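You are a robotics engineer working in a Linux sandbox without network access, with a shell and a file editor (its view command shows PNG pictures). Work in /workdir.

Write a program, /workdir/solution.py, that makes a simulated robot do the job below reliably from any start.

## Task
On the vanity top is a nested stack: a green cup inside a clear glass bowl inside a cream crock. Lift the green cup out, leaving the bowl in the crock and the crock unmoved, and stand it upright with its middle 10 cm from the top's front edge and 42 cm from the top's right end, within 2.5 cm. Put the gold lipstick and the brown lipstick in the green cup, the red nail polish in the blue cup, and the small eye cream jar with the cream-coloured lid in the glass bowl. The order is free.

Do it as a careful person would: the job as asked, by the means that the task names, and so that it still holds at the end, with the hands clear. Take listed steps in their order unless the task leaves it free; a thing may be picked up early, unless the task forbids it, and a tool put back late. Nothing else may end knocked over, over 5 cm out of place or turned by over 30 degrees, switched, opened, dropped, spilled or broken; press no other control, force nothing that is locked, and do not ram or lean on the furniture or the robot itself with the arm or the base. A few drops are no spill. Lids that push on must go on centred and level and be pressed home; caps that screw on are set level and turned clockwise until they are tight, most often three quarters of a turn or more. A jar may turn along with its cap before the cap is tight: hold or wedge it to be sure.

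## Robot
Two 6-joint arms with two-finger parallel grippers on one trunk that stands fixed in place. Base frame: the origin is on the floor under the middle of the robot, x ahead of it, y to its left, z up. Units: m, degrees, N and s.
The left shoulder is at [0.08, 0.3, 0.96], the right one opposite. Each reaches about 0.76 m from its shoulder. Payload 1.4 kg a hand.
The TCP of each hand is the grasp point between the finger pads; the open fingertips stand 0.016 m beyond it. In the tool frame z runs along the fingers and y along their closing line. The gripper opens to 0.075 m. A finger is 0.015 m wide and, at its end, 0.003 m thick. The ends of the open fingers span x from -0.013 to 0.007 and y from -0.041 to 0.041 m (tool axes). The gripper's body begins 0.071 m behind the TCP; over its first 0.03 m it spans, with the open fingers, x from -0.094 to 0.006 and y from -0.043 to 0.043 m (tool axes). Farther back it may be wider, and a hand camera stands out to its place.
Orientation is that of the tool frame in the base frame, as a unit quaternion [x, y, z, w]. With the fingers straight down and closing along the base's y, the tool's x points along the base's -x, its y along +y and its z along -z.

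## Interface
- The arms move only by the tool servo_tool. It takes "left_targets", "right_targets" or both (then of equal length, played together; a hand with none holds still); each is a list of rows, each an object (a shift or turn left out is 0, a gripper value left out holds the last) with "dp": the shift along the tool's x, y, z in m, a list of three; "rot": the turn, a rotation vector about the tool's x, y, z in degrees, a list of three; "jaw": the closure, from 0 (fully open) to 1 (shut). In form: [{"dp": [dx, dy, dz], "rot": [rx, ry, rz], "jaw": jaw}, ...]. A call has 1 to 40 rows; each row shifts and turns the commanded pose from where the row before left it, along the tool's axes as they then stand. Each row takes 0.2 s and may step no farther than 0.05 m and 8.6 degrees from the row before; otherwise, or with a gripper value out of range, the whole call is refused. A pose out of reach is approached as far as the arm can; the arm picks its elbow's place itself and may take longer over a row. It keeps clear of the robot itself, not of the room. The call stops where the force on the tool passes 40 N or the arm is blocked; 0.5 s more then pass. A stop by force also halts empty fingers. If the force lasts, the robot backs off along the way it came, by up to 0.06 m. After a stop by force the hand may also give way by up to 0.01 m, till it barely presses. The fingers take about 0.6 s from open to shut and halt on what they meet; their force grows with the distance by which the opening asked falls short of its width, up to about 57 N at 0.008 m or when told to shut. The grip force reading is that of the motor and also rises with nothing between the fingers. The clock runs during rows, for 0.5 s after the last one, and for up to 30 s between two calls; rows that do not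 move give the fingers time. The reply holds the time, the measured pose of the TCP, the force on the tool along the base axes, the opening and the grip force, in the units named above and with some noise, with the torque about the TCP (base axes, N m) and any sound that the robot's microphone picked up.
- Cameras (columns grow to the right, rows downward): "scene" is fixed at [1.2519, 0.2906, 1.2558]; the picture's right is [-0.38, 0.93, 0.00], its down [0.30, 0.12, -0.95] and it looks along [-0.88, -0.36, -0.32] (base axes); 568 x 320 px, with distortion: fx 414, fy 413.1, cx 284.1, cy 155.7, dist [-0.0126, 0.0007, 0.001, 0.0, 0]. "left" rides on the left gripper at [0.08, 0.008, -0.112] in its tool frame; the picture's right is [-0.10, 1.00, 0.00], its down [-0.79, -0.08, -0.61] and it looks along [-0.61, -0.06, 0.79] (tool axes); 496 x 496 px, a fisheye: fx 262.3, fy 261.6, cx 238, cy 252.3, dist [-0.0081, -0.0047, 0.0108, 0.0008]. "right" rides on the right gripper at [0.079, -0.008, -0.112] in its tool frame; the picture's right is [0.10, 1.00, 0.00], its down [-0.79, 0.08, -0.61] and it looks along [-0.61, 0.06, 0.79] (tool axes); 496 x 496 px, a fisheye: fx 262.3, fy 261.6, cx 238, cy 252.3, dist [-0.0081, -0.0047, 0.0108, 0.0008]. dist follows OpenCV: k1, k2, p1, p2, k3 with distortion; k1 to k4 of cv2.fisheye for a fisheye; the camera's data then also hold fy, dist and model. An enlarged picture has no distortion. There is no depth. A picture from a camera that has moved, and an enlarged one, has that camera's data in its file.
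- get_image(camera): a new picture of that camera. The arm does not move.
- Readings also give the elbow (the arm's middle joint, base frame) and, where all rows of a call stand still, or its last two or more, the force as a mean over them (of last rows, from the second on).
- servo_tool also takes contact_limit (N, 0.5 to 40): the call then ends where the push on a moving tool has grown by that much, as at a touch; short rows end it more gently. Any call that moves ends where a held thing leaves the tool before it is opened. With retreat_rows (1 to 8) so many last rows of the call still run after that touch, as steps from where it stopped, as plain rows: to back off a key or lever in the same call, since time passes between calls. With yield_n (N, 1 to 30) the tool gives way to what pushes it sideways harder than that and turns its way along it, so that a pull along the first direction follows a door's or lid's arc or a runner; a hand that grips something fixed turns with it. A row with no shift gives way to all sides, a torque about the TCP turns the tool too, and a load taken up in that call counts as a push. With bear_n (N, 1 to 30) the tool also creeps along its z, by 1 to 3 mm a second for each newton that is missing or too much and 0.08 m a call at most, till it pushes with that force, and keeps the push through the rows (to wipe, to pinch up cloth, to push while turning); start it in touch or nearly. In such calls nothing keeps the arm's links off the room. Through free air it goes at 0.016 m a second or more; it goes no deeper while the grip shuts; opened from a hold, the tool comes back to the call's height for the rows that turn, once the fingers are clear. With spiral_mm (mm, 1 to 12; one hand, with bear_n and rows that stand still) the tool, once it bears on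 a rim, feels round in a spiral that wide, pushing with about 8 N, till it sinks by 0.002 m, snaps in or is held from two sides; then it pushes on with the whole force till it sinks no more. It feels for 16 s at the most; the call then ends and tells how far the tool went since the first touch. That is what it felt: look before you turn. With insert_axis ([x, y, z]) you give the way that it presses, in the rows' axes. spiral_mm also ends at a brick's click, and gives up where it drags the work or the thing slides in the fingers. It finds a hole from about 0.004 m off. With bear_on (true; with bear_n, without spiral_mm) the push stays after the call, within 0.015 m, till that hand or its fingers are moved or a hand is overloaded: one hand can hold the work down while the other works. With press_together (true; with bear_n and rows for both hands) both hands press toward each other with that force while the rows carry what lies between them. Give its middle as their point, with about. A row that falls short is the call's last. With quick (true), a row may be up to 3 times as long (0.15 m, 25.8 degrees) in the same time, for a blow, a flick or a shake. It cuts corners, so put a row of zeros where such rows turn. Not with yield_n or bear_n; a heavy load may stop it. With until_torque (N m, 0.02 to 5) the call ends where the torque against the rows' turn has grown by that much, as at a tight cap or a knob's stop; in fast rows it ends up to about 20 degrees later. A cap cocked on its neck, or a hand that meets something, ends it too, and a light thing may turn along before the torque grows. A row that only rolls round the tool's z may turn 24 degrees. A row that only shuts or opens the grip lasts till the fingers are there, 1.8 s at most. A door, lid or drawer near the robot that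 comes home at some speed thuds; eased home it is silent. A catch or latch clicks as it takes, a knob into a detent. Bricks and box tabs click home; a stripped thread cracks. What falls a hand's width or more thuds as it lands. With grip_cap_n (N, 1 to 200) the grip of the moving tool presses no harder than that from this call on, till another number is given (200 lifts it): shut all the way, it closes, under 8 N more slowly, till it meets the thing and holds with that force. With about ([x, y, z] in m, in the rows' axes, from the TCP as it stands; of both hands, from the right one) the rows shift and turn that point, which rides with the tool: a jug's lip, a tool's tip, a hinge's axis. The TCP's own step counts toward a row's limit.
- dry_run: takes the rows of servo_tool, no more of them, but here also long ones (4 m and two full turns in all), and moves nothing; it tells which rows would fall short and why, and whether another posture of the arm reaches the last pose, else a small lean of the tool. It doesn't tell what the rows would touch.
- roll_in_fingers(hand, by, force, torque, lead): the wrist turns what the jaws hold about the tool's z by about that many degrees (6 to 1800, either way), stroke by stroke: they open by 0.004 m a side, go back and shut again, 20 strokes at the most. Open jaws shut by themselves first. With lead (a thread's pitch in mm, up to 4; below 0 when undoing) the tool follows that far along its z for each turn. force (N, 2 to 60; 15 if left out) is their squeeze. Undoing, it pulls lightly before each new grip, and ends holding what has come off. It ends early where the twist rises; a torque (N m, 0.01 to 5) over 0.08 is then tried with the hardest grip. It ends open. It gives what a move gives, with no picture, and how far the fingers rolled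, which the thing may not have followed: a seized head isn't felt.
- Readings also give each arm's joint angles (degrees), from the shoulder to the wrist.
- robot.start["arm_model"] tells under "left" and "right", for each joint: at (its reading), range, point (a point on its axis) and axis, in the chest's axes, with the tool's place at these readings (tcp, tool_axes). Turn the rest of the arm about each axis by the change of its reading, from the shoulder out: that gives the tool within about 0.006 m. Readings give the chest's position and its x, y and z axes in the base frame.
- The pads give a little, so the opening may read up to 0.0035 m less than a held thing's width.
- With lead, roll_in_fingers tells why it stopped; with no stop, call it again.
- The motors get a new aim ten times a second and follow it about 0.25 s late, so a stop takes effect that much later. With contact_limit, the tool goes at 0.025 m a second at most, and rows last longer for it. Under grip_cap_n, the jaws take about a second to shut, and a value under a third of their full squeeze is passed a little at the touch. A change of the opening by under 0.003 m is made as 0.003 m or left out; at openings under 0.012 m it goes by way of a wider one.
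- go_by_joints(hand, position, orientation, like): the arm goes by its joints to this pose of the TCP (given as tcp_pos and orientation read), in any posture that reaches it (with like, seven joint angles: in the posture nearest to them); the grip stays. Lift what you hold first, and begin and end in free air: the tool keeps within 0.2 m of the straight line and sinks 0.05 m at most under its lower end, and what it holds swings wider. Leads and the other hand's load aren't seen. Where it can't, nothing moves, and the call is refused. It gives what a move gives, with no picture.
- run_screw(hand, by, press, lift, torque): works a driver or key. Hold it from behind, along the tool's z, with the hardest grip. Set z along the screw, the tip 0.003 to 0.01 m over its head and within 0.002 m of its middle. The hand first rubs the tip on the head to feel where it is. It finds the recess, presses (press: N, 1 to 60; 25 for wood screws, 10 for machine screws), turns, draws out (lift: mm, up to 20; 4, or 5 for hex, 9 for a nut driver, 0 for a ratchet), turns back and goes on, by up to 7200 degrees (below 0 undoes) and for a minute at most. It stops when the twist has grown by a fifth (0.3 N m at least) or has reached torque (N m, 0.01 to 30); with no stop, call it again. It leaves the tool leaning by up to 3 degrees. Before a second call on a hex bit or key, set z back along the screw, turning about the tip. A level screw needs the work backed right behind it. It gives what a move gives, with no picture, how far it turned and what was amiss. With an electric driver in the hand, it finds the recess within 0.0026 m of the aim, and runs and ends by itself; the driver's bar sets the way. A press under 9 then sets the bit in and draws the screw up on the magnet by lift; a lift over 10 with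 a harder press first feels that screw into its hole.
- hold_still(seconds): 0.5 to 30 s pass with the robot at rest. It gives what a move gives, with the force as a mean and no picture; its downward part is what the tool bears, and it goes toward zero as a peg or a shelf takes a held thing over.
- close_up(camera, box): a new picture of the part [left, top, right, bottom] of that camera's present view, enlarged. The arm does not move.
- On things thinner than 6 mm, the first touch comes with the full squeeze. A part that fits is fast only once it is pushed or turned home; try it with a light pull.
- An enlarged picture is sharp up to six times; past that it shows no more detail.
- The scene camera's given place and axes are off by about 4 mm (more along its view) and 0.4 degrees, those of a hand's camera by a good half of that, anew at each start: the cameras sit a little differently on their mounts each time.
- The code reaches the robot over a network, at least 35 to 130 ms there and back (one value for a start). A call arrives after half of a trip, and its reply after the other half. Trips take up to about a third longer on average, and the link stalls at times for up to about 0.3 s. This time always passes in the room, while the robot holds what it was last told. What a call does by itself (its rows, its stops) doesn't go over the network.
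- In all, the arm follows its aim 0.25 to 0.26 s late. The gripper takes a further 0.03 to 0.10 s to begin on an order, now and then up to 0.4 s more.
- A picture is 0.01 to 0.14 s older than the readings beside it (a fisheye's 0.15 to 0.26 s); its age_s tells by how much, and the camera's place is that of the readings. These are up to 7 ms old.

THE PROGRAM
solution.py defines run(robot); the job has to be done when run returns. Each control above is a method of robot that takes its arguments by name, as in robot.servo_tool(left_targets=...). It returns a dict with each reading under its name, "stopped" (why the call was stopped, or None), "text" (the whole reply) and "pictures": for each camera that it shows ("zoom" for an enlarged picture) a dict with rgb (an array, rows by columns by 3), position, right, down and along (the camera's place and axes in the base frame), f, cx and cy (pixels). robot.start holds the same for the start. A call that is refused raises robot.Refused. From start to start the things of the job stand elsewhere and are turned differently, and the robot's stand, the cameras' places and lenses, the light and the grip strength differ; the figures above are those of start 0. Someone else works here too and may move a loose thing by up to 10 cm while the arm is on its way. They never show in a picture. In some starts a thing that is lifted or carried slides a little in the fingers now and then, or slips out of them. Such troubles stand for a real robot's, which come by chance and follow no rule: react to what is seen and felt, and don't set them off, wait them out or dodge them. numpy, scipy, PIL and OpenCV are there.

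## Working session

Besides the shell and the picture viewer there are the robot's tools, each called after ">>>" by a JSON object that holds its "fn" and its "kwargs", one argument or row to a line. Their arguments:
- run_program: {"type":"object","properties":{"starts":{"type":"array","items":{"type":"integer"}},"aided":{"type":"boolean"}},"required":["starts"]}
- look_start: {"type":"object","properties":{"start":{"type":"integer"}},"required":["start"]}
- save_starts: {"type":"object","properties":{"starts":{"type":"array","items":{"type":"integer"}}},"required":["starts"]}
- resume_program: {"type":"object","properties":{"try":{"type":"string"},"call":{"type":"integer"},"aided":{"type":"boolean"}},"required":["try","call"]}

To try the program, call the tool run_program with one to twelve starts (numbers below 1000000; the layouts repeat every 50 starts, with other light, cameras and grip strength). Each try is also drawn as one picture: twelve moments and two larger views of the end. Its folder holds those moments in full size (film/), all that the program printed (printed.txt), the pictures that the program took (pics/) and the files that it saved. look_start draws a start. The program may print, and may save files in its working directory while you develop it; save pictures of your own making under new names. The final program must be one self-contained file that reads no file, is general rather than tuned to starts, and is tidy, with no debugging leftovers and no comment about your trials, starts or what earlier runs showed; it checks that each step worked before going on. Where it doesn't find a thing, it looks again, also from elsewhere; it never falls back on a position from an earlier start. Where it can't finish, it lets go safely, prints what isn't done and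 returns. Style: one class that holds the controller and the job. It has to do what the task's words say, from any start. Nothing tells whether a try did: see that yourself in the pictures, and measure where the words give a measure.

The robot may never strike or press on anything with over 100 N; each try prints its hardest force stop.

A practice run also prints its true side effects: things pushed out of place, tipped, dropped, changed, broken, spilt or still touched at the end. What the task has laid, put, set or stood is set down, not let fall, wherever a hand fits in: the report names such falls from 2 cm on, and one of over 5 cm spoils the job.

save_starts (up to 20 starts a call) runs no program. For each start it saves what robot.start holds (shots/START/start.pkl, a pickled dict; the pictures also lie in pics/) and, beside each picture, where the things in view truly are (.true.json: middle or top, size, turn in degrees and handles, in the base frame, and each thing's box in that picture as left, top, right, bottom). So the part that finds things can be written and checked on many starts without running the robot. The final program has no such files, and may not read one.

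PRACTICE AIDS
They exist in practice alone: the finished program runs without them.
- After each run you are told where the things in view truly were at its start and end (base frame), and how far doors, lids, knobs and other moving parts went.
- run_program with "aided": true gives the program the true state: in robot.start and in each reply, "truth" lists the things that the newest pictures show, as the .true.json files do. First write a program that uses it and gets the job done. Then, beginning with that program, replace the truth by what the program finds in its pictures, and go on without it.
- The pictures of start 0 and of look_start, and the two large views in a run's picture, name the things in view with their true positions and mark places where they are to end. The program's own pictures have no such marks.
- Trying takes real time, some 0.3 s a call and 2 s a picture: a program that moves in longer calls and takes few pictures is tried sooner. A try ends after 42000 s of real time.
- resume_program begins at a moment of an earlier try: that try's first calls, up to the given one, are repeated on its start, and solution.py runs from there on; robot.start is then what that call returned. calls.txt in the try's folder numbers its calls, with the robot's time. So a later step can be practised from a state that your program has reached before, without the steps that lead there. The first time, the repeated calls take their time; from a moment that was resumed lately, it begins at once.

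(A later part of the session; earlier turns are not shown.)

```bash
cd /workdir && ls -la . dev && cat dev/vis.py
```

```text
.:
total 40
drwxr-xr-x  8 agent agent 4096 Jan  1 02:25 .
drwxr-xr-x 22 root  root  4096 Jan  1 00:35 ..
drwxr-xr-x  2 agent agent 4096 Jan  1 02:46 dev
drwxr-xr-x  2 agent agent 4096 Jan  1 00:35 pics
drwxr-xr-x  8 agent agent 4096 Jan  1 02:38 runs
drwxr-xr-x 52 agent agent 4096 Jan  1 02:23 shots
-rw-r--r--  1 agent agent 4911 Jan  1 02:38 solution.py
drwxr-xr-x  3 agent agent 4096 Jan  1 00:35 start0
drwxr-xr-x  2 agent agent 4096 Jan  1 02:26 view

dev:
total 152
drwxr-xr-x 2 agent agent  4096 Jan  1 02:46 .
drwxr-xr-x 8 agent agent  4096 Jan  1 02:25 ..
-rw-r--r-- 1 agent agent 51735 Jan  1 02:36 D.pkl
-rw-r--r-- 1 agent agent  2320 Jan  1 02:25 base.py
-rw-r--r-- 1 agent agent  1762 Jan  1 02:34 cols.py
-rw-r--r-- 1 agent agent   976 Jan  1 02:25 e1.py
-rw-r--r-- 1 agent agent   916 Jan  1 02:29 e2.py
-rw-r--r-- 1 agent agent  1688 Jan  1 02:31 e3.py
-rw-r--r-- 1 agent agent  1124 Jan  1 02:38 e4.py
-rw-r--r-- 1 agent agent  1467 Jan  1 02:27 kin.py
-rw-r--r-- 1 agent agent   689 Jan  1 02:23 mont.py
-rw-r--r-- 1 agent agent   707 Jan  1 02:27 reach.py
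-rw-r--r-- 1 agent agent  1616 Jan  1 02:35 t1.py
-rw-r--r-- 1 agent agent  1036 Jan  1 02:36 t2.py
-rw-r--r-- 1 agent agent   870 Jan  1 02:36 t3.py
-rw-r--r-- 1 agent agent  1631 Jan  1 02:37 t4.py
-rw-r--r-- 1 agent agent  1630 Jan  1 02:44 t5.py
-rw-r--r-- 1 agent agent  2109 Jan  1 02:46 t6.py
-rw-r--r-- 1 agent agent   919 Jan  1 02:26 util.py
-rw-r--r-- 1 agent agent 22005 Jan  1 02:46 vis.py
-rw-r--r-- 1 agent agent  1672 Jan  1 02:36 vt.py
from types import SimpleNamespace as Record

import cv2
import numpy as np
from scipy.spatial.transform import Rotation

UP = np.array([0.0, 0.0, 1.0])
TOP_Z = 0.86
NOSE = 0.022
FINGER_EDGES = [((0.006, 0.0035, 0.011), (0.006, 0.0130, -0.02), 12),
                ((-0.009, 0.0, 0.014), (-0.034, 0.0, -0.02), 12),
                ((0.006, 0.0010, 0.0155), (0.006, 0.0020, 0.0155), 3)]

# hue (degrees), its tolerance and the least saturation, in log chroma against the top's white
PAINTS = {
    "green": (-126, 24, 0.22),
    "blue": (135, 22, 0.25),
    "gold": (-73, 15, 0.33),
    "brown": (-34, 16, 0.18),
    "red": (-4, 14, 0.27),
}
CUP = [(0.0, 0.0262), (0.002, 0.0275), (0.04, 0.0319), (0.095, 0.036)]
STICK = [(0.0, 0.0098), (0.026, 0.0103), (0.073, 0.0103)]
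SHAPES = {
    "green cup": [(CUP, "green")],
    "blue cup": [(CUP, "blue")],
    "gold lipstick": [(STICK, "gold")],
    "brown lipstick": [(STICK, "brown")],
    "nail polish": [([(0.0, 0.0115), (0.003, 0.0125), (0.028, 0.0142), (0.035, 0.009)], "red"),
                    ([(0.036, 0.0083), (0.070, 0.0066)], None)],
    "jar": [([(0.0, 0.016), (0.002, 0.018), (0.024, 0.018)], None),
            ([(0.026, 0.019), (0.039, 0.019), (0.040, 0.018)], None)],
    "crock": [([(0.0, 0.058), (0.004, 0.062), (0.075, 0.0635)], None)],
}
HOLLOW = ("green cup", "blue cup", "crock")


def unit(v):
    return v / np.maximum(np.linalg.norm(v, axis=-1, keepdims=True), 1e-12)


def turn(rotvec):
    return cv2.Rodrigues(np.asarray(rotvec, float))[0]


def rotvec_of(rot):
    return Rotation.from_matrix(rot).as_rotvec()


def ramp(x, low, high):
    return np.clip((x - low) / (high - low), 0.0, 1.0)


def make_thing(name, foot, rot=None):
    parts = [Record(h=np.array(p)[:, 0], r=np.array(p)[:, 1], paint=paint) for p, paint in SHAPES[name]]
    return Record(name=name, parts=parts, pos=np.array(foot, float), rot=np.eye(3) if rot is None else rot,
                  height=parts[-1].h[-1], radius=max(p.r.max() for p in parts), trace=trace_solid)


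def make_view(picture, camera=None):
    if camera is None:
        axes = np.array([picture["right"], picture["down"], picture["along"]], float).T
        camera = Record(pos=np.array(picture["position"], float), rot=Rotation.from_matrix(axes).as_matrix())
    rgb = cv2.GaussianBlur(picture["rgb"].astype(np.float32), (0, 0), 0.7)
    view = Record(camera=camera, rgb=rgb, focal=np.array([picture["f"], picture.get("fy", picture["f"])]),
                  centre=np.array([picture["cx"], picture["cy"]]), dist=picture.get("dist"),
                  fisheye=picture.get("model") == "fisheye", clear=np.ones(rgb.shape[:2], np.uint8))
    if view.fisheye:
        lit = cv2.blur(rgb.max(axis=2), (5, 5)) > 6
        rows, cols = np.indices(lit.shape)
        radius = np.hypot(cols - view.centre[0], rows - view.centre[1])
        view.clear[(radius > 250) & (cv2.erode(lit.astype(np.uint8), np.ones((13, 13))) == 0)] = 0
    return view


def project(view, points):
    d = (points - view.camera.pos) @ view.camera.rot
    xy, z = d[..., :2], d[..., 2:]
    if view.fisheye:
        r = np.maximum(np.linalg.norm(xy, axis=-1, keepdims=True), 1e-9)
        a = np.minimum(np.arctan2(r, z), 1.5)
        k, s = view.dist, a * a
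        xy = xy / r * a * (1 + s * (k[0] + s * (k[1] + s * (k[2] + s * k[3]))))
    else:
        xy = np.clip(xy / np.maximum(z, 1e-3), -2.0, 2.0)
        if view.dist is not None:
            k, s = view.dist, (xy * xy).sum(axis=-1, keepdims=True)
            tangential = np.array([k[3], k[2]])
            xy = xy * (1 + s * (k[0] + s * k[1]) + 2 * (xy @ tangential)[..., None]) + s * tangential
    return xy * view.focal + view.centre


def sample(image, pixels):
    flat = np.asarray(pixels, np.float32).reshape(-1, 2)
    grid = np.full((-(-max(len(flat), 1) // 512) * 512, 2), -9, np.float32)
    grid[:len(flat)] = flat
    values = cv2.remap(image, grid.reshape(-1, 512, 2), None, cv2.INTER_LINEAR)
    return values.reshape(len(grid), -1)[:len(flat)].reshape(pixels.shape[:-1] + image.shape[2:])


def balance(view, around):
    """Express the picture against the colour of the bare top near `around`."""
    steps = np.linspace(-0.18, 0.18, 25)
    spots = project(view, around + np.array([(x, y, 0.0) for x in steps for y in steps]))
    colours = sample(view.rgb, spots)[sample(view.clear, spots) > 0]
    if len(colours) < 30:
        colours = view.rgb[::8, ::8].reshape(-1, 3)
    light = colours.mean(axis=1)
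    low, high = np.percentile(light, [60, 92])
    white = np.median(colours[(light >= low) & (light <= high)], axis=0)
    ratio = (view.rgb + 4) / (white + 4)
    smooth = cv2.GaussianBlur(ratio, (0, 0), 0.6)
    red, blue = np.log(smooth[..., 0] / smooth[..., 1]), np.log(smooth[..., 2] / smooth[..., 1])
    light = ratio.mean(axis=2)
    hue, saturation = np.degrees(np.arctan2(blue, red)), np.hypot(red, blue)
    view.tone = np.dstack([light, 2.5 * (ratio[..., 0] - light), 2.5 * (ratio[..., 2] - light)]).astype(np.float32)
    view.paint = {"pale": ramp(light, 0.4, 0.6) * ramp(saturation, 0.25, 0.15),
                  "dark": ramp(light, 0.55, 0.4) * ramp(saturation, 0.3, 0.2)}
    for paint, (middle, tolerance, least) in PAINTS.items():
        off = np.abs((hue - middle + 180) % 360 - 180)
        match = ramp(off, 1.2 * tolerance, 0.8 * tolerance) * ramp(saturation, 0.8 * least, 1.2 * least)
        view.paint[paint] = (match * ramp(light, 0.05, 0.09)).astype(np.float32)


def outline(thing, part, eye, spacing):
    """Points and tangents of a convex part's contour as seen from `eye`, and which belong to its near rim."""
    axis = thing.rot[:, 2]
    height = (eye - thing.pos) @ axis
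    out = eye - thing.pos - height * axis + 1e-7 * thing.rot[:, 0]
    away = np.linalg.norm(out)
    e1 = out / away
    e2 = np.cross(axis, e1)
    h, r = part.h, part.r
    slope = np.diff(r) / np.diff(h)
    facing = np.arccos(np.clip((r[:-1] + slope * (height - h[:-1])) / away, -1, 1))
    facing = np.r_[np.pi * (height < h[0]), facing, np.pi * (height > h[-1])]
    rows = []
    for k in range(len(h)):
        low, high = sorted(facing[k:k + 2])
        spans = [(low, high, 0)]
        if k == len(h) - 1 and thing.name in HOLLOW:
            spans.append((0.0, low, 1))
        for low, high, rim in spans:
            n = int(round((high - low) * r[k] / spacing))
            rows += [(h[k], r[k], low + (high - low) * (i + 0.5) / n, 0, 0, rim) for i in range(n)]
        if k and 0 < facing[k] < np.pi:
            dh, dr = h[k] - h[k - 1], r[k] - r[k - 1]
            n = int(np.hypot(dh, dr) * away / np.hypot(away, height) / spacing)
            rows += [(h[k] - dh * (i + 0.5) / n, r[k] - dr * (i + 0.5) / n, facing[k], dh, dr, 0) for i in range(n)]
    rows = np.array(rows).reshape(-1, 6)
    h, r, angle, dh, dr, rim = np.vstack([rows, rows * [1, 1, -1, 1, 1, 1]]).T[:, :, None]
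    radial = np.cos(angle) * e1 + np.sin(angle) * e2
    tangents = np.where(dh > 0, dh * axis + dr * radial, np.cross(axis, radial))
    return thing.pos + h * axis + r * radial, unit(tangents), rim[:, 0] > 0


def hidden_by(thing, part, eye, points, margin):
    """Which points the part hides from `eye`; what lies in a vessel is seen through its mouth."""
    local, start = (points - thing.pos) @ thing.rot, (eye - thing.pos) @ thing.rot
    length = np.linalg.norm(local - start, axis=1)
    ray = (local - start) / length[:, None]
    middle = UP * (part.h[0] + part.h[-1]) / 2
    size = np.hypot(part.r.max(), (part.h[-1] - part.h[0]) / 2) + margin
    along = ((middle - start) @ ray.T)[:, None] + np.linspace(-size, size, 17)
    probes = start + ray[:, None] * np.clip(along, 0, length[:, None])[..., None]
    wall = np.interp(probes[..., 2], part.h, part.r) + margin
    inside = (np.hypot(probes[..., 0], probes[..., 1]) < wall) & (probes[..., 2] > part.h[0] - margin)
    hidden = (inside & (probes[..., 2] < part.h[-1] + margin)).any(axis=1)
    if thing.name in HOLLOW and start[2] > part.h[-1]:
        reach = np.clip((part.h[-1] - start[2]) / np.minimum(ray[:, 2], -1e-6), 0, length)
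        mouth = np.linalg.norm((start + ray * reach[:, None])[:, :2], axis=1) < part.r[-1] - 0.002 - margin
        hidden &= ~(mouth & (np.hypot(local[:, 0], local[:, 1]) < part.r[-1]))
    return hidden


def in_sight(view, points, owner, others, margin):
    seen = sample(view.clear, project(view, points)) > 0
    for other in others:
        for part in other.parts:
            if part is not owner and seen.any():
                seen[seen] = ~hidden_by(other, part, view.camera.pos, points[seen], margin)
    return seen


def trace_solid(view, thing, others):
    """The visible contour of each part of a thing."""
    pixel = np.linalg.norm(thing.pos - view.camera.pos) / view.focal[0]
    for part in thing.parts:
        points, tangents, rim = outline(thing, part, view.camera.pos, max(3 * pixel, thing.height / 25))
        seen = in_sight(view, points, part, others, 1.5 * pixel)
        middle = thing.pos + thing.rot[:, 2] * (part.h[0] + part.h[-1]) / 2
        yield Record(points=points[seen], tangents=tangents[seen], rim=rim[seen], middle=middle, paint=part.paint)


def trace_top(view, top, others):
    """The rounded front edge and right end of the top, whose corner is the origin of its frame."""
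    eye = (view.camera.pos - top.pos) @ top.rot
    for inward, along, length in ((0, 1, 0.6), (1, 0, 0.35)):
        slant = eye[inward] / eye[2]
        local = np.zeros((40, 3))
        local[:, along] = np.linspace(0.03, length, 40)
        local[:, inward] = min(NOSE * slant, NOSE - 0.003) - 0.001
        points = top.pos + local @ top.rot.T
        points = points[in_sight(view, points, None, others, 0.012) & (slant > -0.5)]
        yield Record(points=points, tangents=np.tile(top.rot[:, along], (len(points), 1)), paint="pale",
                     rim=np.zeros(len(points), bool), middle=top.pos + top.rot @ [0.15, 0.25, 0.0])


def trace_fingers(view, fingers, others):
    """The flanks of both fingertips, in the tool frame."""
    for side in (-1, 1):
        for start, end, count in FINGER_EDGES:
            start, end = (np.array([start, end]) + [0, fingers.opening / 2, 0]) * [1, side, 1]
            yield Record(points=np.linspace(start, end, count), tangents=np.tile(unit(end - start), (count, 1)),
                         rim=np.zeros(count, bool), paint="dark",
                         middle=np.array([-0.002, side * (fingers.opening / 2 + 0.003), -0.01]))


def edge_evidence(view, thing, others, reach):
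    """For each visible contour point: how strong an edge lies at each offset along its outward normal."""
    offsets = np.arange(-reach - 4, reach + 4.01, 0.5)
    found = []
    for contour in thing.trace(view, thing, others):
        points, rim = contour.points, contour.rim
        if not len(points):
            continue
        at = project(view, points)
        along = unit(project(view, points + 1e-4 * contour.tangents) - at)
        normal = along[:, ::-1] * [1, -1]
        normal *= np.sign(((at - project(view, contour.middle)) * normal).sum(axis=1))[:, None]
        lines = at[:, None] + offsets[:, None] * normal[:, None]
        tone = sum(sample(view.tone, lines + s * along[:, None]) for s in (-1, 0, 1)) / 3
        change = np.linalg.norm(tone[:, 7:-5] - tone[:, 5:-7], axis=2)
        change /= np.sqrt(np.maximum(tone[:, 6:-6, 0], 0.1))
        weight = (sample(view.clear, lines[:, 6:-6]) > 0) * np.where(rim, 0.4, 1.0)[:, None]
        if contour.paint:
            paint = sample(view.paint[contour.paint], lines)
            weight *= np.where(rim[:, None], paint[:, :-12], paint[:, :-12] * (1.1 - paint[:, 12:])) + 0.08
        gradient = np.stack([((project(view, points + 1e-4 * e) - at) * normal).sum(axis=1) for e in np.eye(3)], 1)
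        found.append((points, gradient * 1e4, change, weight, rim))
    if not found:
        return None
    points, gradient, change, weight, rim = (np.concatenate(column) for column in zip(*found))
    before, here, after = change[:, :-2], change[:, 1:-1], change[:, 2:]
    peak = (here >= before) & (here > after)
    where = offsets[7:-7] + 0.25 * (before - after) / np.minimum(before - 2 * here + after, -1e-9) * peak
    strength = peak * weight[:, 1:-1] * here ** 2 / (here ** 2 + 0.035 ** 2)
    return Record(points=points, gradient=gradient, where=where, strength=strength, rim=rim)


def believe(body, spread):
    """Take a camera's or thing's present pose as the prior of the next fit, with this covariance or deviations."""
    spread = np.asarray(spread, float)
    body.prior = (body.pos.copy(), body.rot.copy(), np.linalg.inv(spread if spread.ndim == 2 else np.diag(spread ** 2)))


def fit(views, things, free, reaches, others=None):
    """Move the `free` cameras and things till the things' contours lie on the pictures' edges."""
    slot = {id(body): 6 * k for k, body in enumerate(free)}
    size = 6 * len(free)
    for reach in reaches:
        blocks = []
        for view in views:
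            for thing in things:
                edges = edge_evidence(view, thing, things if others is None else others, reach)
                if edges is None:
                    continue
                jacobian = np.zeros((len(edges.points), size))
                for body, sign in ((thing, 1), (view.camera, -1)):
                    if id(body) in slot:
                        k = slot[id(body)]
                        jacobian[:, k:k + 3] = sign * edges.gradient
                        jacobian[:, k + 3:k + 6] = sign * np.cross(edges.points - body.pos, edges.gradient)
                share = np.where(edges.rim, 0.3, 1.0) * min(1.0, 25 / len(jacobian))
                blocks.append((jacobian, edges.where, edges.strength, share))
        information, pull = np.zeros((size, size)), np.zeros(size)
        for body in free:
            k = slice(slot[id(body)], slot[id(body)] + 6)
            pos, rot, information[k, k] = body.prior
            pull[k] = body.prior[2] @ np.r_[pos - body.pos, rotvec_of(rot @ body.rot.T)]
        total, step = information, np.zeros(size)
        if blocks:
            jacobian, where, strength, share = (np.concatenate(column) for column in zip(*blocks))
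            for width in np.geomspace(reach / 2, max(reach / 6, 0.8), 5):
                vote = strength * np.exp(-0.5 * ((where - (jacobian @ step)[:, None]) / width) ** 2)
                votes = vote.sum(axis=1)
                target = (vote * where).sum(axis=1) / np.maximum(votes, 1e-9)
                weighted = jacobian.T * (share * votes / (votes + 0.25) / max(width / 2, 0.8) ** 2)
                total = information + weighted @ jacobian
                step = np.linalg.solve(total, pull + weighted @ target)
        for body in free:
            k = slot[id(body)]
            body.pos, body.rot = body.pos + step[k:k + 3], turn(step[k + 3:k + 6]) @ body.rot
    covariance = np.linalg.inv(total)
    for body in free:
        k = slice(slot[id(body)], slot[id(body)] + 6)
        body.covariance = covariance[k, k]


def finger_corners(side, opening):
    """Corners, in the tool frame, of the wedge that one finger forms."""
    corners = np.array([(0.006, 0, 0.016), (-0.007, 0, 0.016), (0.006, 0.003, 0.016), (-0.007, 0.003, 0.016),
                        (0.006, 0, -0.064), (0.006, 0.024, -0.058), (-0.075, 0, -0.064), (-0.07, 0.024, -0.058)])
    return (corners + [0, opening / 2, 0]) * [1, side, 1]


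def box(x, y, z):
    return np.array([(i, j, k) for i in x for j in y for k in z], float)


def hand_solids(opening):
    span = max(opening / 2 + 0.024, 0.047)
    return [finger_corners(-1, opening), finger_corners(1, opening),
            box((-0.094, 0.006), (-span, span), (-0.062, -0.085)),
            box((-0.076, -0.012), (-0.032, 0.032), (-0.085, -0.2))]


def mask_solids(view, solids, margin):
    """Mark what convex solids, given by their corners, cover in the picture."""
    mask = np.zeros_like(view.clear)
    for corners in solids:
        share = np.linspace(0, 1, 5)[:, None, None, None]
        points = (share * corners[:, None] + (1 - share) * corners).reshape(-1, 3)
        ahead = unit(points - view.camera.pos) @ view.camera.rot[:, 2] > 0.2
        if ahead.sum() > 2:
            cv2.fillConvexPoly(mask, cv2.convexHull(project(view, points[ahead]).round().astype(np.int32)), 1)
    view.clear[cv2.dilate(mask, np.ones((2 * margin + 1, 2 * margin + 1))) > 0] = 0


def flank_probes(part, foot, axis, eye, gap):
    """Pairs of points just inside and just outside a part's silhouette, for many poses at once."""
    sight = unit(foot + axis * part.h[-1] / 2 - eye)
    across = unit(np.cross(sight, axis) + 1e-6)
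    upward = np.cross(across, sight)
    depth = np.cross(axis, across)
    depth *= np.sign((depth * upward).sum(axis=-1, keepdims=True))
    arc = np.radians([30, 70, 110, 150])
    heights = np.linspace(part.h[0], part.h[-1], 9)[1::2]
    h = np.r_[[part.h[-1]] * 4, [part.h[0]] * 4, heights, heights][:, None]
    angle = np.r_[arc, -arc, [0.0] * 4, [np.pi] * 4][:, None]
    r = np.interp(h, part.h, part.r)
    foot, axis, across, upward, depth = (v[..., None, :] for v in (foot, axis, across, upward, depth))
    points = foot + h * axis + r * (np.cos(angle) * across + np.sin(angle) * depth)
    normals = np.cos(angle) * across + np.sin(angle) * upward
    return points - gap * normals, points + gap * normals


def aim_roughly(view, things, most):
    """Turn a hand camera, by up to `most` radians, till the painted things fall on their colours."""
    camera = view.camera
    steps = np.linspace(-most, most, 2 * int(most / 0.012) + 1)
    turns = np.array([(a, b, c) for a in steps for b in steps for c in np.linspace(-most, most, 7) * 0.7])
    matrices = Rotation.from_rotvec(turns @ camera.rot.T).as_matrix()
    score = -0.2 * np.linalg.norm(turns, axis=1) / most
    for thing in things:
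        part = thing.parts[0]
        if part.paint:
            probes = flank_probes(part, thing.pos, thing.rot[:, 2], camera.pos, 0.6 * part.r.max())
            paint = cv2.GaussianBlur(view.paint[part.paint] * view.clear, (0, 0), 3)
            for points, weight in zip(probes, (1.0, -0.7)):
                points = points[in_sight(view, points, part, [t for t in things if t is not thing], 0.0)]
                turned = (points - camera.pos) @ matrices + camera.pos
                score += weight * sample(paint, project(view, turned)).sum(axis=1) / 16
    camera.rot = matrices[score.argmax()] @ camera.rot


def likeness(view, thing, feet, axes):
    """How well the picture shows the thing's silhouette at each of many poses."""
    eye = view.camera.pos
    gap = max(0.003, 1.5 * np.linalg.norm(feet.mean(axis=0) - eye) / view.focal[0])
    painted = [part for part in thing.parts if part.paint]
    score = 0.0
    for part in painted or thing.parts:
        inner, outer = (project(view, p) for p in flank_probes(part, feet, axes, eye, gap))
        seen = sample(view.clear, inner) * sample(view.clear, outer)
        if part.paint:
            paint = view.paint[part.paint]
            step = sample(paint, inner) - 0.8 * sample(paint, outer)
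        else:
            contrast = np.linalg.norm(sample(view.tone, inner) - sample(view.tone, outer), axis=-1)
            step = np.minimum(contrast / 0.15, 1.0) * (0.3 + 0.7 * sample(view.paint["pale"], inner))
        score = score + (step * seen).mean(axis=-1) / len(painted or thing.parts)
    return score


def agreement(view, thing, others):
    """The share of the thing's contour that is in sight, and the share of that which the picture bears out."""
    edges = edge_evidence(view, thing, others + [thing], 3)
    if edges is None or edges.rim.all():
        return 0.0, 0.0
    pixel = np.linalg.norm(thing.pos - view.camera.pos) / view.focal[0]
    whole = sum((~outline(thing, part, view.camera.pos, max(3 * pixel, thing.height / 25))[2]).sum()
                for part in thing.parts)
    slack = np.clip(0.001 * np.linalg.norm(edges.gradient, axis=1), 1.2, 3.0)[:, None]
    borne = (edges.strength * (np.abs(edges.where) < slack)).max(axis=1)[~edges.rim]
    return len(borne) / whole, float(np.minimum(borne / 0.6, 1.0).mean())


def find_corner(views, things):
    """The top's corner near the robot: two square edges with the pale top, and the things, between them."""
    middle = np.mean([thing.pos for thing in things], axis=0)
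    steps = np.arange(-0.45, 0.45, 0.004)
    flat = np.stack(np.meshgrid(steps, steps, indexing="ij"), axis=-1)
    plane = np.dstack([flat + middle[:2], np.full(flat.shape[:2], TOP_Z - NOSE)])
    spots, slopes = [], []
    for view in views:
        pixels = project(view, plane)
        pale = cv2.GaussianBlur(sample(view.paint["pale"], pixels), (0, 0), 1.0)
        slope = np.stack(np.gradient(pale), axis=-1)
        seen = in_sight(view, plane.reshape(-1, 3), None, things, 0.012).reshape(pale.shape)
        use = (cv2.erode(seen.astype(np.uint8), np.ones((5, 5))) > 0) & (np.linalg.norm(slope, axis=-1) > 0.06)
        spots.append(flat[use])
        slopes.append(slope[use])
    spots, slopes = np.concatenate(spots), np.concatenate(slopes)
    standing = np.array([thing.pos[:2] for thing in things]) - middle[:2]
    best = (0.0, None, None)
    for yaw in np.radians(np.arange(-95.0, 15.0, 0.5)):
        rot = turn(yaw * UP)
        votes, corner = 1.0, np.array([middle[0], middle[1], TOP_Z])
        for inward in rot.T[:2, :2]:
            weight = (slopes @ inward) * (unit(slopes) @ inward > 0.97)
            counts, bins = np.histogram(spots @ inward, steps, weights=weight)
            counts = np.convolve(counts, [0.7, 1, 0.7], "same") * (bins[1:] < np.sort(standing @ inward)[1])
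            votes *= counts.max()
            corner[:2] += inward * (bins[counts.argmax()] + 0.002)
        if votes > best[0]:
            best = (votes, corner, rot)
    return Record(pos=best[1], rot=best[2], trace=trace_top, parts=[]) if best[0] > 20 else None
```

```bash
cd /workdir && cat dev/util.py dev/base.py dev/kin.py dev/vt.py dev/t5.py dev/t6.py
```

```text
import pickle,sys,numpy as np,cv2,json,glob,os
from PIL import Image
np.set_printoptions(precision=4,suppress=True,linewidth=200)
def load(s): return pickle.load(open(f'/workdir/shots/{s}/start.pkl','rb'))
def grid(ims,n):
    h=max(i.shape[0] for i in ims);w=max(i.shape[1] for i in ims)
    rows=(len(ims)+n-1)//n
    G=np.zeros((rows*h,n*w,3),np.uint8)
    for k,i in enumerate(ims): G[k//n*h:k//n*h+i.shape[0],k%n*w:k%n*w+i.shape[1]]=i
    return G
def gam(im,g=0.7): return (255*(im/255.)**g).astype(np.uint8)
def show(ims,n,name='a',scale=1):
    G=grid(ims,n)
    if scale!=1: G=cv2.resize(G,None,fx=scale,fy=scale,interpolation=cv2.INTER_AREA if scale<1 else cv2.INTER_CUBIC)
    Image.fromarray(G).save(f'/workdir/view/{name}.png')
def log(run): return pickle.load(open(glob.glob(f'/workdir/runs/{run}*/log.pkl')[0],'rb'))
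def pics(L): return [(t,c,p,r) for t,r,_ in L for c,p in r.get('pictures',{}).items()]
import numpy as np, cv2, pickle, time
from scipy.spatial.transform import Rotation as Rot
np.set_printoptions(precision=4,suppress=True,linewidth=200)
def toolR(yaw,pitch,roll=0.0):
    R0=np.diag([-1.,1.,-1.])
    return Rot.from_euler('z',yaw,degrees=True).as_matrix()@Rot.from_euler('y',-pitch,degrees=True).as_matrix()@R0@Rot.from_euler('z',roll,degrees=True).as_matrix()
class X:
    def __init__(s,robot):
        s.r=robot; s.last=robot.start; s.log=[]
        s.cmd={h:s.pose(h) for h in('left','right')}
    def pose(s,h):
        return np.array(s.last[h+'_tcp_pos'],float),Rot.from_quat(s.last[h+'_orientation']).as_matrix()
    def keep(s,tag,res):
        if 'left_tcp_pos' in res or 'right_tcp_pos' in res: s.last={**s.last,**res}
        s.log.append((tag,res,{h:(c[0].copy(),c[1].copy()) for h,c in s.cmd.items()})); return res
    def move(s,h,p,R,jaw=None,step=0.03,astep=7,hold=2,tag='move',**kw):
        p=np.array(p,float); p0,R0=s.cmd[h]
        rv=Rot.from_matrix(R0.T@R).as_rotvec(degrees=True)
        n=int(max(1,np.ceil(np.linalg.norm(p-p0)/step),np.ceil(np.linalg.norm(rv)/astep)))
        rows=[];Rk=R0
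        for k in range(n):
            row={'dp':list(map(float,Rk.T@(p-p0)/n)),'rot':list(map(float,rv/n))}
            if jaw is not None: row['jaw']=jaw
            rows.append(row); Rk=Rk@Rot.from_rotvec(rv/n,degrees=True).as_matrix()
        rows+=[{'dp':[0,0,0]}]*hold
        s.cmd[h]=(p,R)
        res=s.keep(tag,s.r.servo_tool(**{h+'_targets':rows},**kw))
        pm,Rm=s.pose(h)
        print(tag,h,'t',res['time'],'err',(pm-p)*1000,'rot',Rot.from_matrix(Rm@R.T).as_rotvec(degrees=True).round(2),'F',res[h+'_wrist_force'],'w',res[h+'_width'],res['stopped'],'q',res[h+'_joint angles'],list(res.get('pictures',{})))
        return res
    def pic(s,c,tag='pic'): return s.keep(tag,s.r.get_image(camera=c))
    def zoom(s,c,box,tag='zoom'): return s.keep(tag,s.r.close_up(camera=c,box=[int(b) for b in box]))
    def zoom_at(s,P,half,tag='zoom'):
        c=s.r.start['pictures']['scene']; d=np.array(P)-c['position']; z=d@c['along']
        u=c['cx']+c['f']*(d@c['right'])/z; v=c['cy']+c['f']*(d@c['down'])/z; r=half*c['f']/z
        return s.zoom('scene',[max(0,u-r),max(0,v-r),min(568,u+r),min(320,v+r)],tag)
    def save(s): pickle.dump((s.r.start,s.log),open('log.pkl','wb'))
import numpy as np
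from scipy.spatial.transform import Rotation as Rot
def rotm(v):
    a=np.linalg.norm(v)
    if a<1e-12: return np.eye(3)
    k=v/a; K=np.array([[0,-k[2],k[1]],[k[2],0,-k[0]],[-k[1],k[0],0]])
    return np.eye(3)+np.sin(a)*K+(1-np.cos(a))*K@K
class Arm:
    def __init__(s,start,h):
        m=start['arm_model'][h]; k=[0,1,3,4,5,6]; s.k=k
        c=np.array(start['chest position'])
        s.at=np.radians(np.array(m['at'])[k]); s.rng=np.radians(np.array(m['range'])[k])
        s.pt=np.array(m['point'])[k]+c; s.ax=np.array(m['axis'])[k]; s.ax/=np.linalg.norm(s.ax,axis=1)[:,None]
        s.tcp=np.array(m['tcp'])+c; s.R=Rot.from_matrix(np.array(m['tool_axes']).T).as_matrix()
    def fk(s,q):
        R=np.eye(3);t=np.zeros(3);P=[];A=[]
        for i in range(6):
            P.append(R@s.pt[i]+t);A.append(R@s.ax[i])
            r=rotm(s.ax[i]*(q[i]-s.at[i])); t=R@(s.pt[i]-r@s.pt[i])+t; R=R@r
        return R@s.tcp+t,R@s.R,np.array(P),np.array(A)
    def ik(s,p,R,q=None,n=30):
        q=s.at.copy() if q is None else q.copy()
        for _ in range(n):
            pp,RR,P,A=s.fk(q)
            e=np.r_[p-pp,0.2*Rot.from_matrix(R@RR.T).as_rotvec()]
            if np.linalg.norm(e)<2e-4: return q,0.
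            J=np.vstack([np.cross(A,pp-P).T,0.2*A.T])
            dq=np.linalg.solve(J.T@J+1e-5*np.eye(6),J.T@e); dq*=min(1,0.4/np.abs(dq).max())
            q=np.clip(q+dq,s.rng[:,0]+0.03,s.rng[:,1]-0.03)
        return q,np.linalg.norm(e)
import sys; sys.path.insert(0,'/workdir/dev')
from util import *
from vis import *
NAMES={'tumbler':'green cup','rinse cup':'blue cup','nail polish bottle':'nail polish','eye cream jar':'jar','salt crock':'crock'}
def true_things(truth):
    out={};top=[np.array(t['top']) for t in truth if t['name']=='right vanity top'][0]
    for t in truth:
        n=NAMES.get(t['name'])
        if t['name']=='lipstick': n='gold lipstick' if t['centre'][0]>top[0]-0.13 else 'brown lipstick'
        if n: out[n]=make_thing(n,t['centre'][:2]+[t['foot_top_z'][0]])
    return out,top
def draw(view,things,S=2,im=None,g=0.85):
    if im is None: im=cv2.resize(gam(view.rgb,g),None,fx=S,fy=S,interpolation=cv2.INTER_CUBIC)
    m=cv2.resize(view.clear,im.shape[1::-1],interpolation=0); cs,_=cv2.findContours(m,cv2.RETR_LIST,cv2.CHAIN_APPROX_SIMPLE); cv2.drawContours(im,cs,-1,(255,0,255),1)
    for t in things:
        e=edge_evidence(view,t,things,2)
        if e is None: continue
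        ok=(e.strength*(abs(e.where)<1.2)).sum(1)>0.2
        for p,o in zip(project(view,e.points),ok): cv2.circle(im,tuple(np.round(((p+.5)*S-.5)*16).astype(int)),16,(0,255,0) if o else (255,0,0),-1,cv2.LINE_AA,4)
    return im
from scipy.spatial.transform import Rotation as Rot
def hand_views(st,L):
    last=dict(st)
    for t,r,c in L:
        if 'left_tcp_pos' in r: last=r
        for h,p in r.get('pictures',{}).items():
            if h in('left','right'):
                v=make_view(p); P=np.array(last[h+'_tcp_pos']);R=Rot.from_quat(last[h+'_orientation']).as_matrix()
                mask_solids(v,[s@R.T+P for s in hand_solids(last[h+'_width'])],5)
                yield h,v,P,R,last,c[h]
from vt import *
u=np.array([-1,-1,0])/2**.5; v_=np.array([1,-1,0])/2**.5
rows=[];ims=[]
for run in ['006_start0','006_start5','006_start10']:
    st,L=log(run); T,top=true_things(st['truth']); th=list(T.values()); C=top+0.28*u-0.21*v_
    V=[]
    for h,v,P,R,last,cmd in hand_views(st,L):
        cam=v.camera; balance(v,top+[-.05,0,0]); believe(cam,[.015]*3+[.07]*3); aim_roughly(v,th,0.16); fit([v],th,[cam],[24,16,10,6,4,3,3]); V.append(v)
    cam=make_view(st['pictures']['scene']).camera; Z=[make_view(p,cam) for t,c,p,r in pics(L) if c=='zoom']
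    for v in Z: balance(v,top)
    believe(cam,[.005]*3+[.008]*3); fit(Z[:5],th,[cam],[40,25,12,6,3,3]); V+=Z[4:]
    for v in V:
        for name,al,inw,rng in(('front',-u,v_,(0.05,0.4)),('right',v_,-u,(0.03,0.3))):
            s=np.linspace(*rng,60); t=np.arange(-0.04,0.04,0.0005)
            G=C+s[:,None,None]*al+t[:,None]*inw; px=project(v,G); ok=(sample(v.clear,px)>0).all(1)&in_sight(v,C+s[:,None]*al,None,th,0.015)
            if ok.sum()<10: continue
            prof=np.median(sample(v.tone,px)[ok][...,0],0); e=v.camera.pos-C; ang=np.degrees(np.arctan2(e@inw,e[2]))
            g=np.diff(prof); rows.append((name,ang,t[g.argmax()]*1000+.25,g.max(),np.median(sample(v.rgb,px)[ok],0)))
rows.sort(key=lambda r:(r[0],r[1]))
for n in('front','right'): print(n,' '.join(f'{r[1]:.0f}:{r[2]:.1f}' for r in rows if r[0]==n))
im=np.array([r[4] for r in rows]).astype(np.uint8); im=cv2.resize(im,None,fx=4,fy=7,interpolation=0); im[:,320]=[255,0,0]
for k,r in enumerate(rows):
    if k%3==0: cv2.putText(im,f'{r[0]} {r[1]:.0f}',(560,k*7+8),0,0.4,(255,0,0),1)
show([im],1,'a')
from vt import *
import time
rng=np.random.default_rng(0)
u=np.array([-1,-1,0])/2**.5; v_=np.array([1,-1,0])/2**.5
VV=[]
for run in ['006_start0','006_start5','006_start10']:
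    st,L=log(run); T,top=true_things(st['truth']); th=list(T.values()); C=top+0.28*u-0.21*v_
    for h,v,P,R,last,cmd in hand_views(st,L):
        cam=v.camera; balance(v,top+[-.05,0,0]); believe(cam,[.015]*3+[.07]*3); aim_roughly(v,th,0.16); fit([v],th,[cam],[24,16,10,6,4,3,3]); VV.append((h,v,T,top))
        c=find_corner([v],th)
        if c is not None:
            believe(c,[.01,.01,1e-5,1e-5,1e-5,.05]); fit([v],[c],[c],[10,6,4,3],th); g=c.pos+c.rot@[.1,.42,0]-(C+.1*v_-.42*u)
        print(h[0],None if c is None else (g[:2]*1000).round().astype(int).tolist(),end=' ')
    cam=make_view(st['pictures']['scene']).camera; Z=[make_view(p,cam) for t,c,p,r in pics(L) if c in('zoom','scene')]
    for v in Z: balance(v,top)
    believe(cam,[.005]*3+[.008]*3); fit(Z[1:6],th,[cam],[40,25,12,6,3,3]); VV+=[('scene',Z[0],T,top),('zoom',Z[5],T,top)]
    print()
S={}
g=np.arange(-0.3,0.3,0.004)
for h,v,T,top in VV:
    for n,t in T.items():
        oth=[o for o in T.values() if o is not t]
        vis,sup=agreement(v,t,oth)
        if vis<0.3: continue
        w=make_thing(n,t.pos+np.r_[rng.uniform(-.07,.07,2),0]); believe(w,[.005,.005,1e-5,1e-5,1e-5,1e-5]); fit([v],[w],[w],[6,4,3],oth+[w]); vw,sw=agreement(v,w,oth)
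        F=np.array([(x,y,0) for x in g[::1] for y in g])+[top[0],top[1],t.pos[2]]
        loc=(F-top)@np.array([u,v_]).T; F=F[(loc[:,0]<0.26)&(loc[:,1]>-0.19)&(loc[:,1]<0.16)]
        sc=likeness(v,t,F,np.tile(UP,(len(F),1))); d=np.linalg.norm(F-t.pos,axis=1)
        S.setdefault(n,[]).append((sup,sw if vw>0.3 and np.linalg.norm(w.pos-t.pos)>0.015 else np.nan,sc[d<0.006].max(),sc[d>0.03].max(),d[sc.argmax()]*1000))
for n,r in S.items():
    r=np.array(r); print(n.ljust(15),len(r),'sup',np.percentile(r[:,0],[0,10,50]).round(2),'wrong',np.nanpercentile(r[:,1],[50,90,100]).round(2),'like',np.percentile(r[:,2],[0,10,50]).round(2),'else',np.percentile(r[:,3],[50,90,100]).round(2),'miss',(r[:,4]>10).sum())
```

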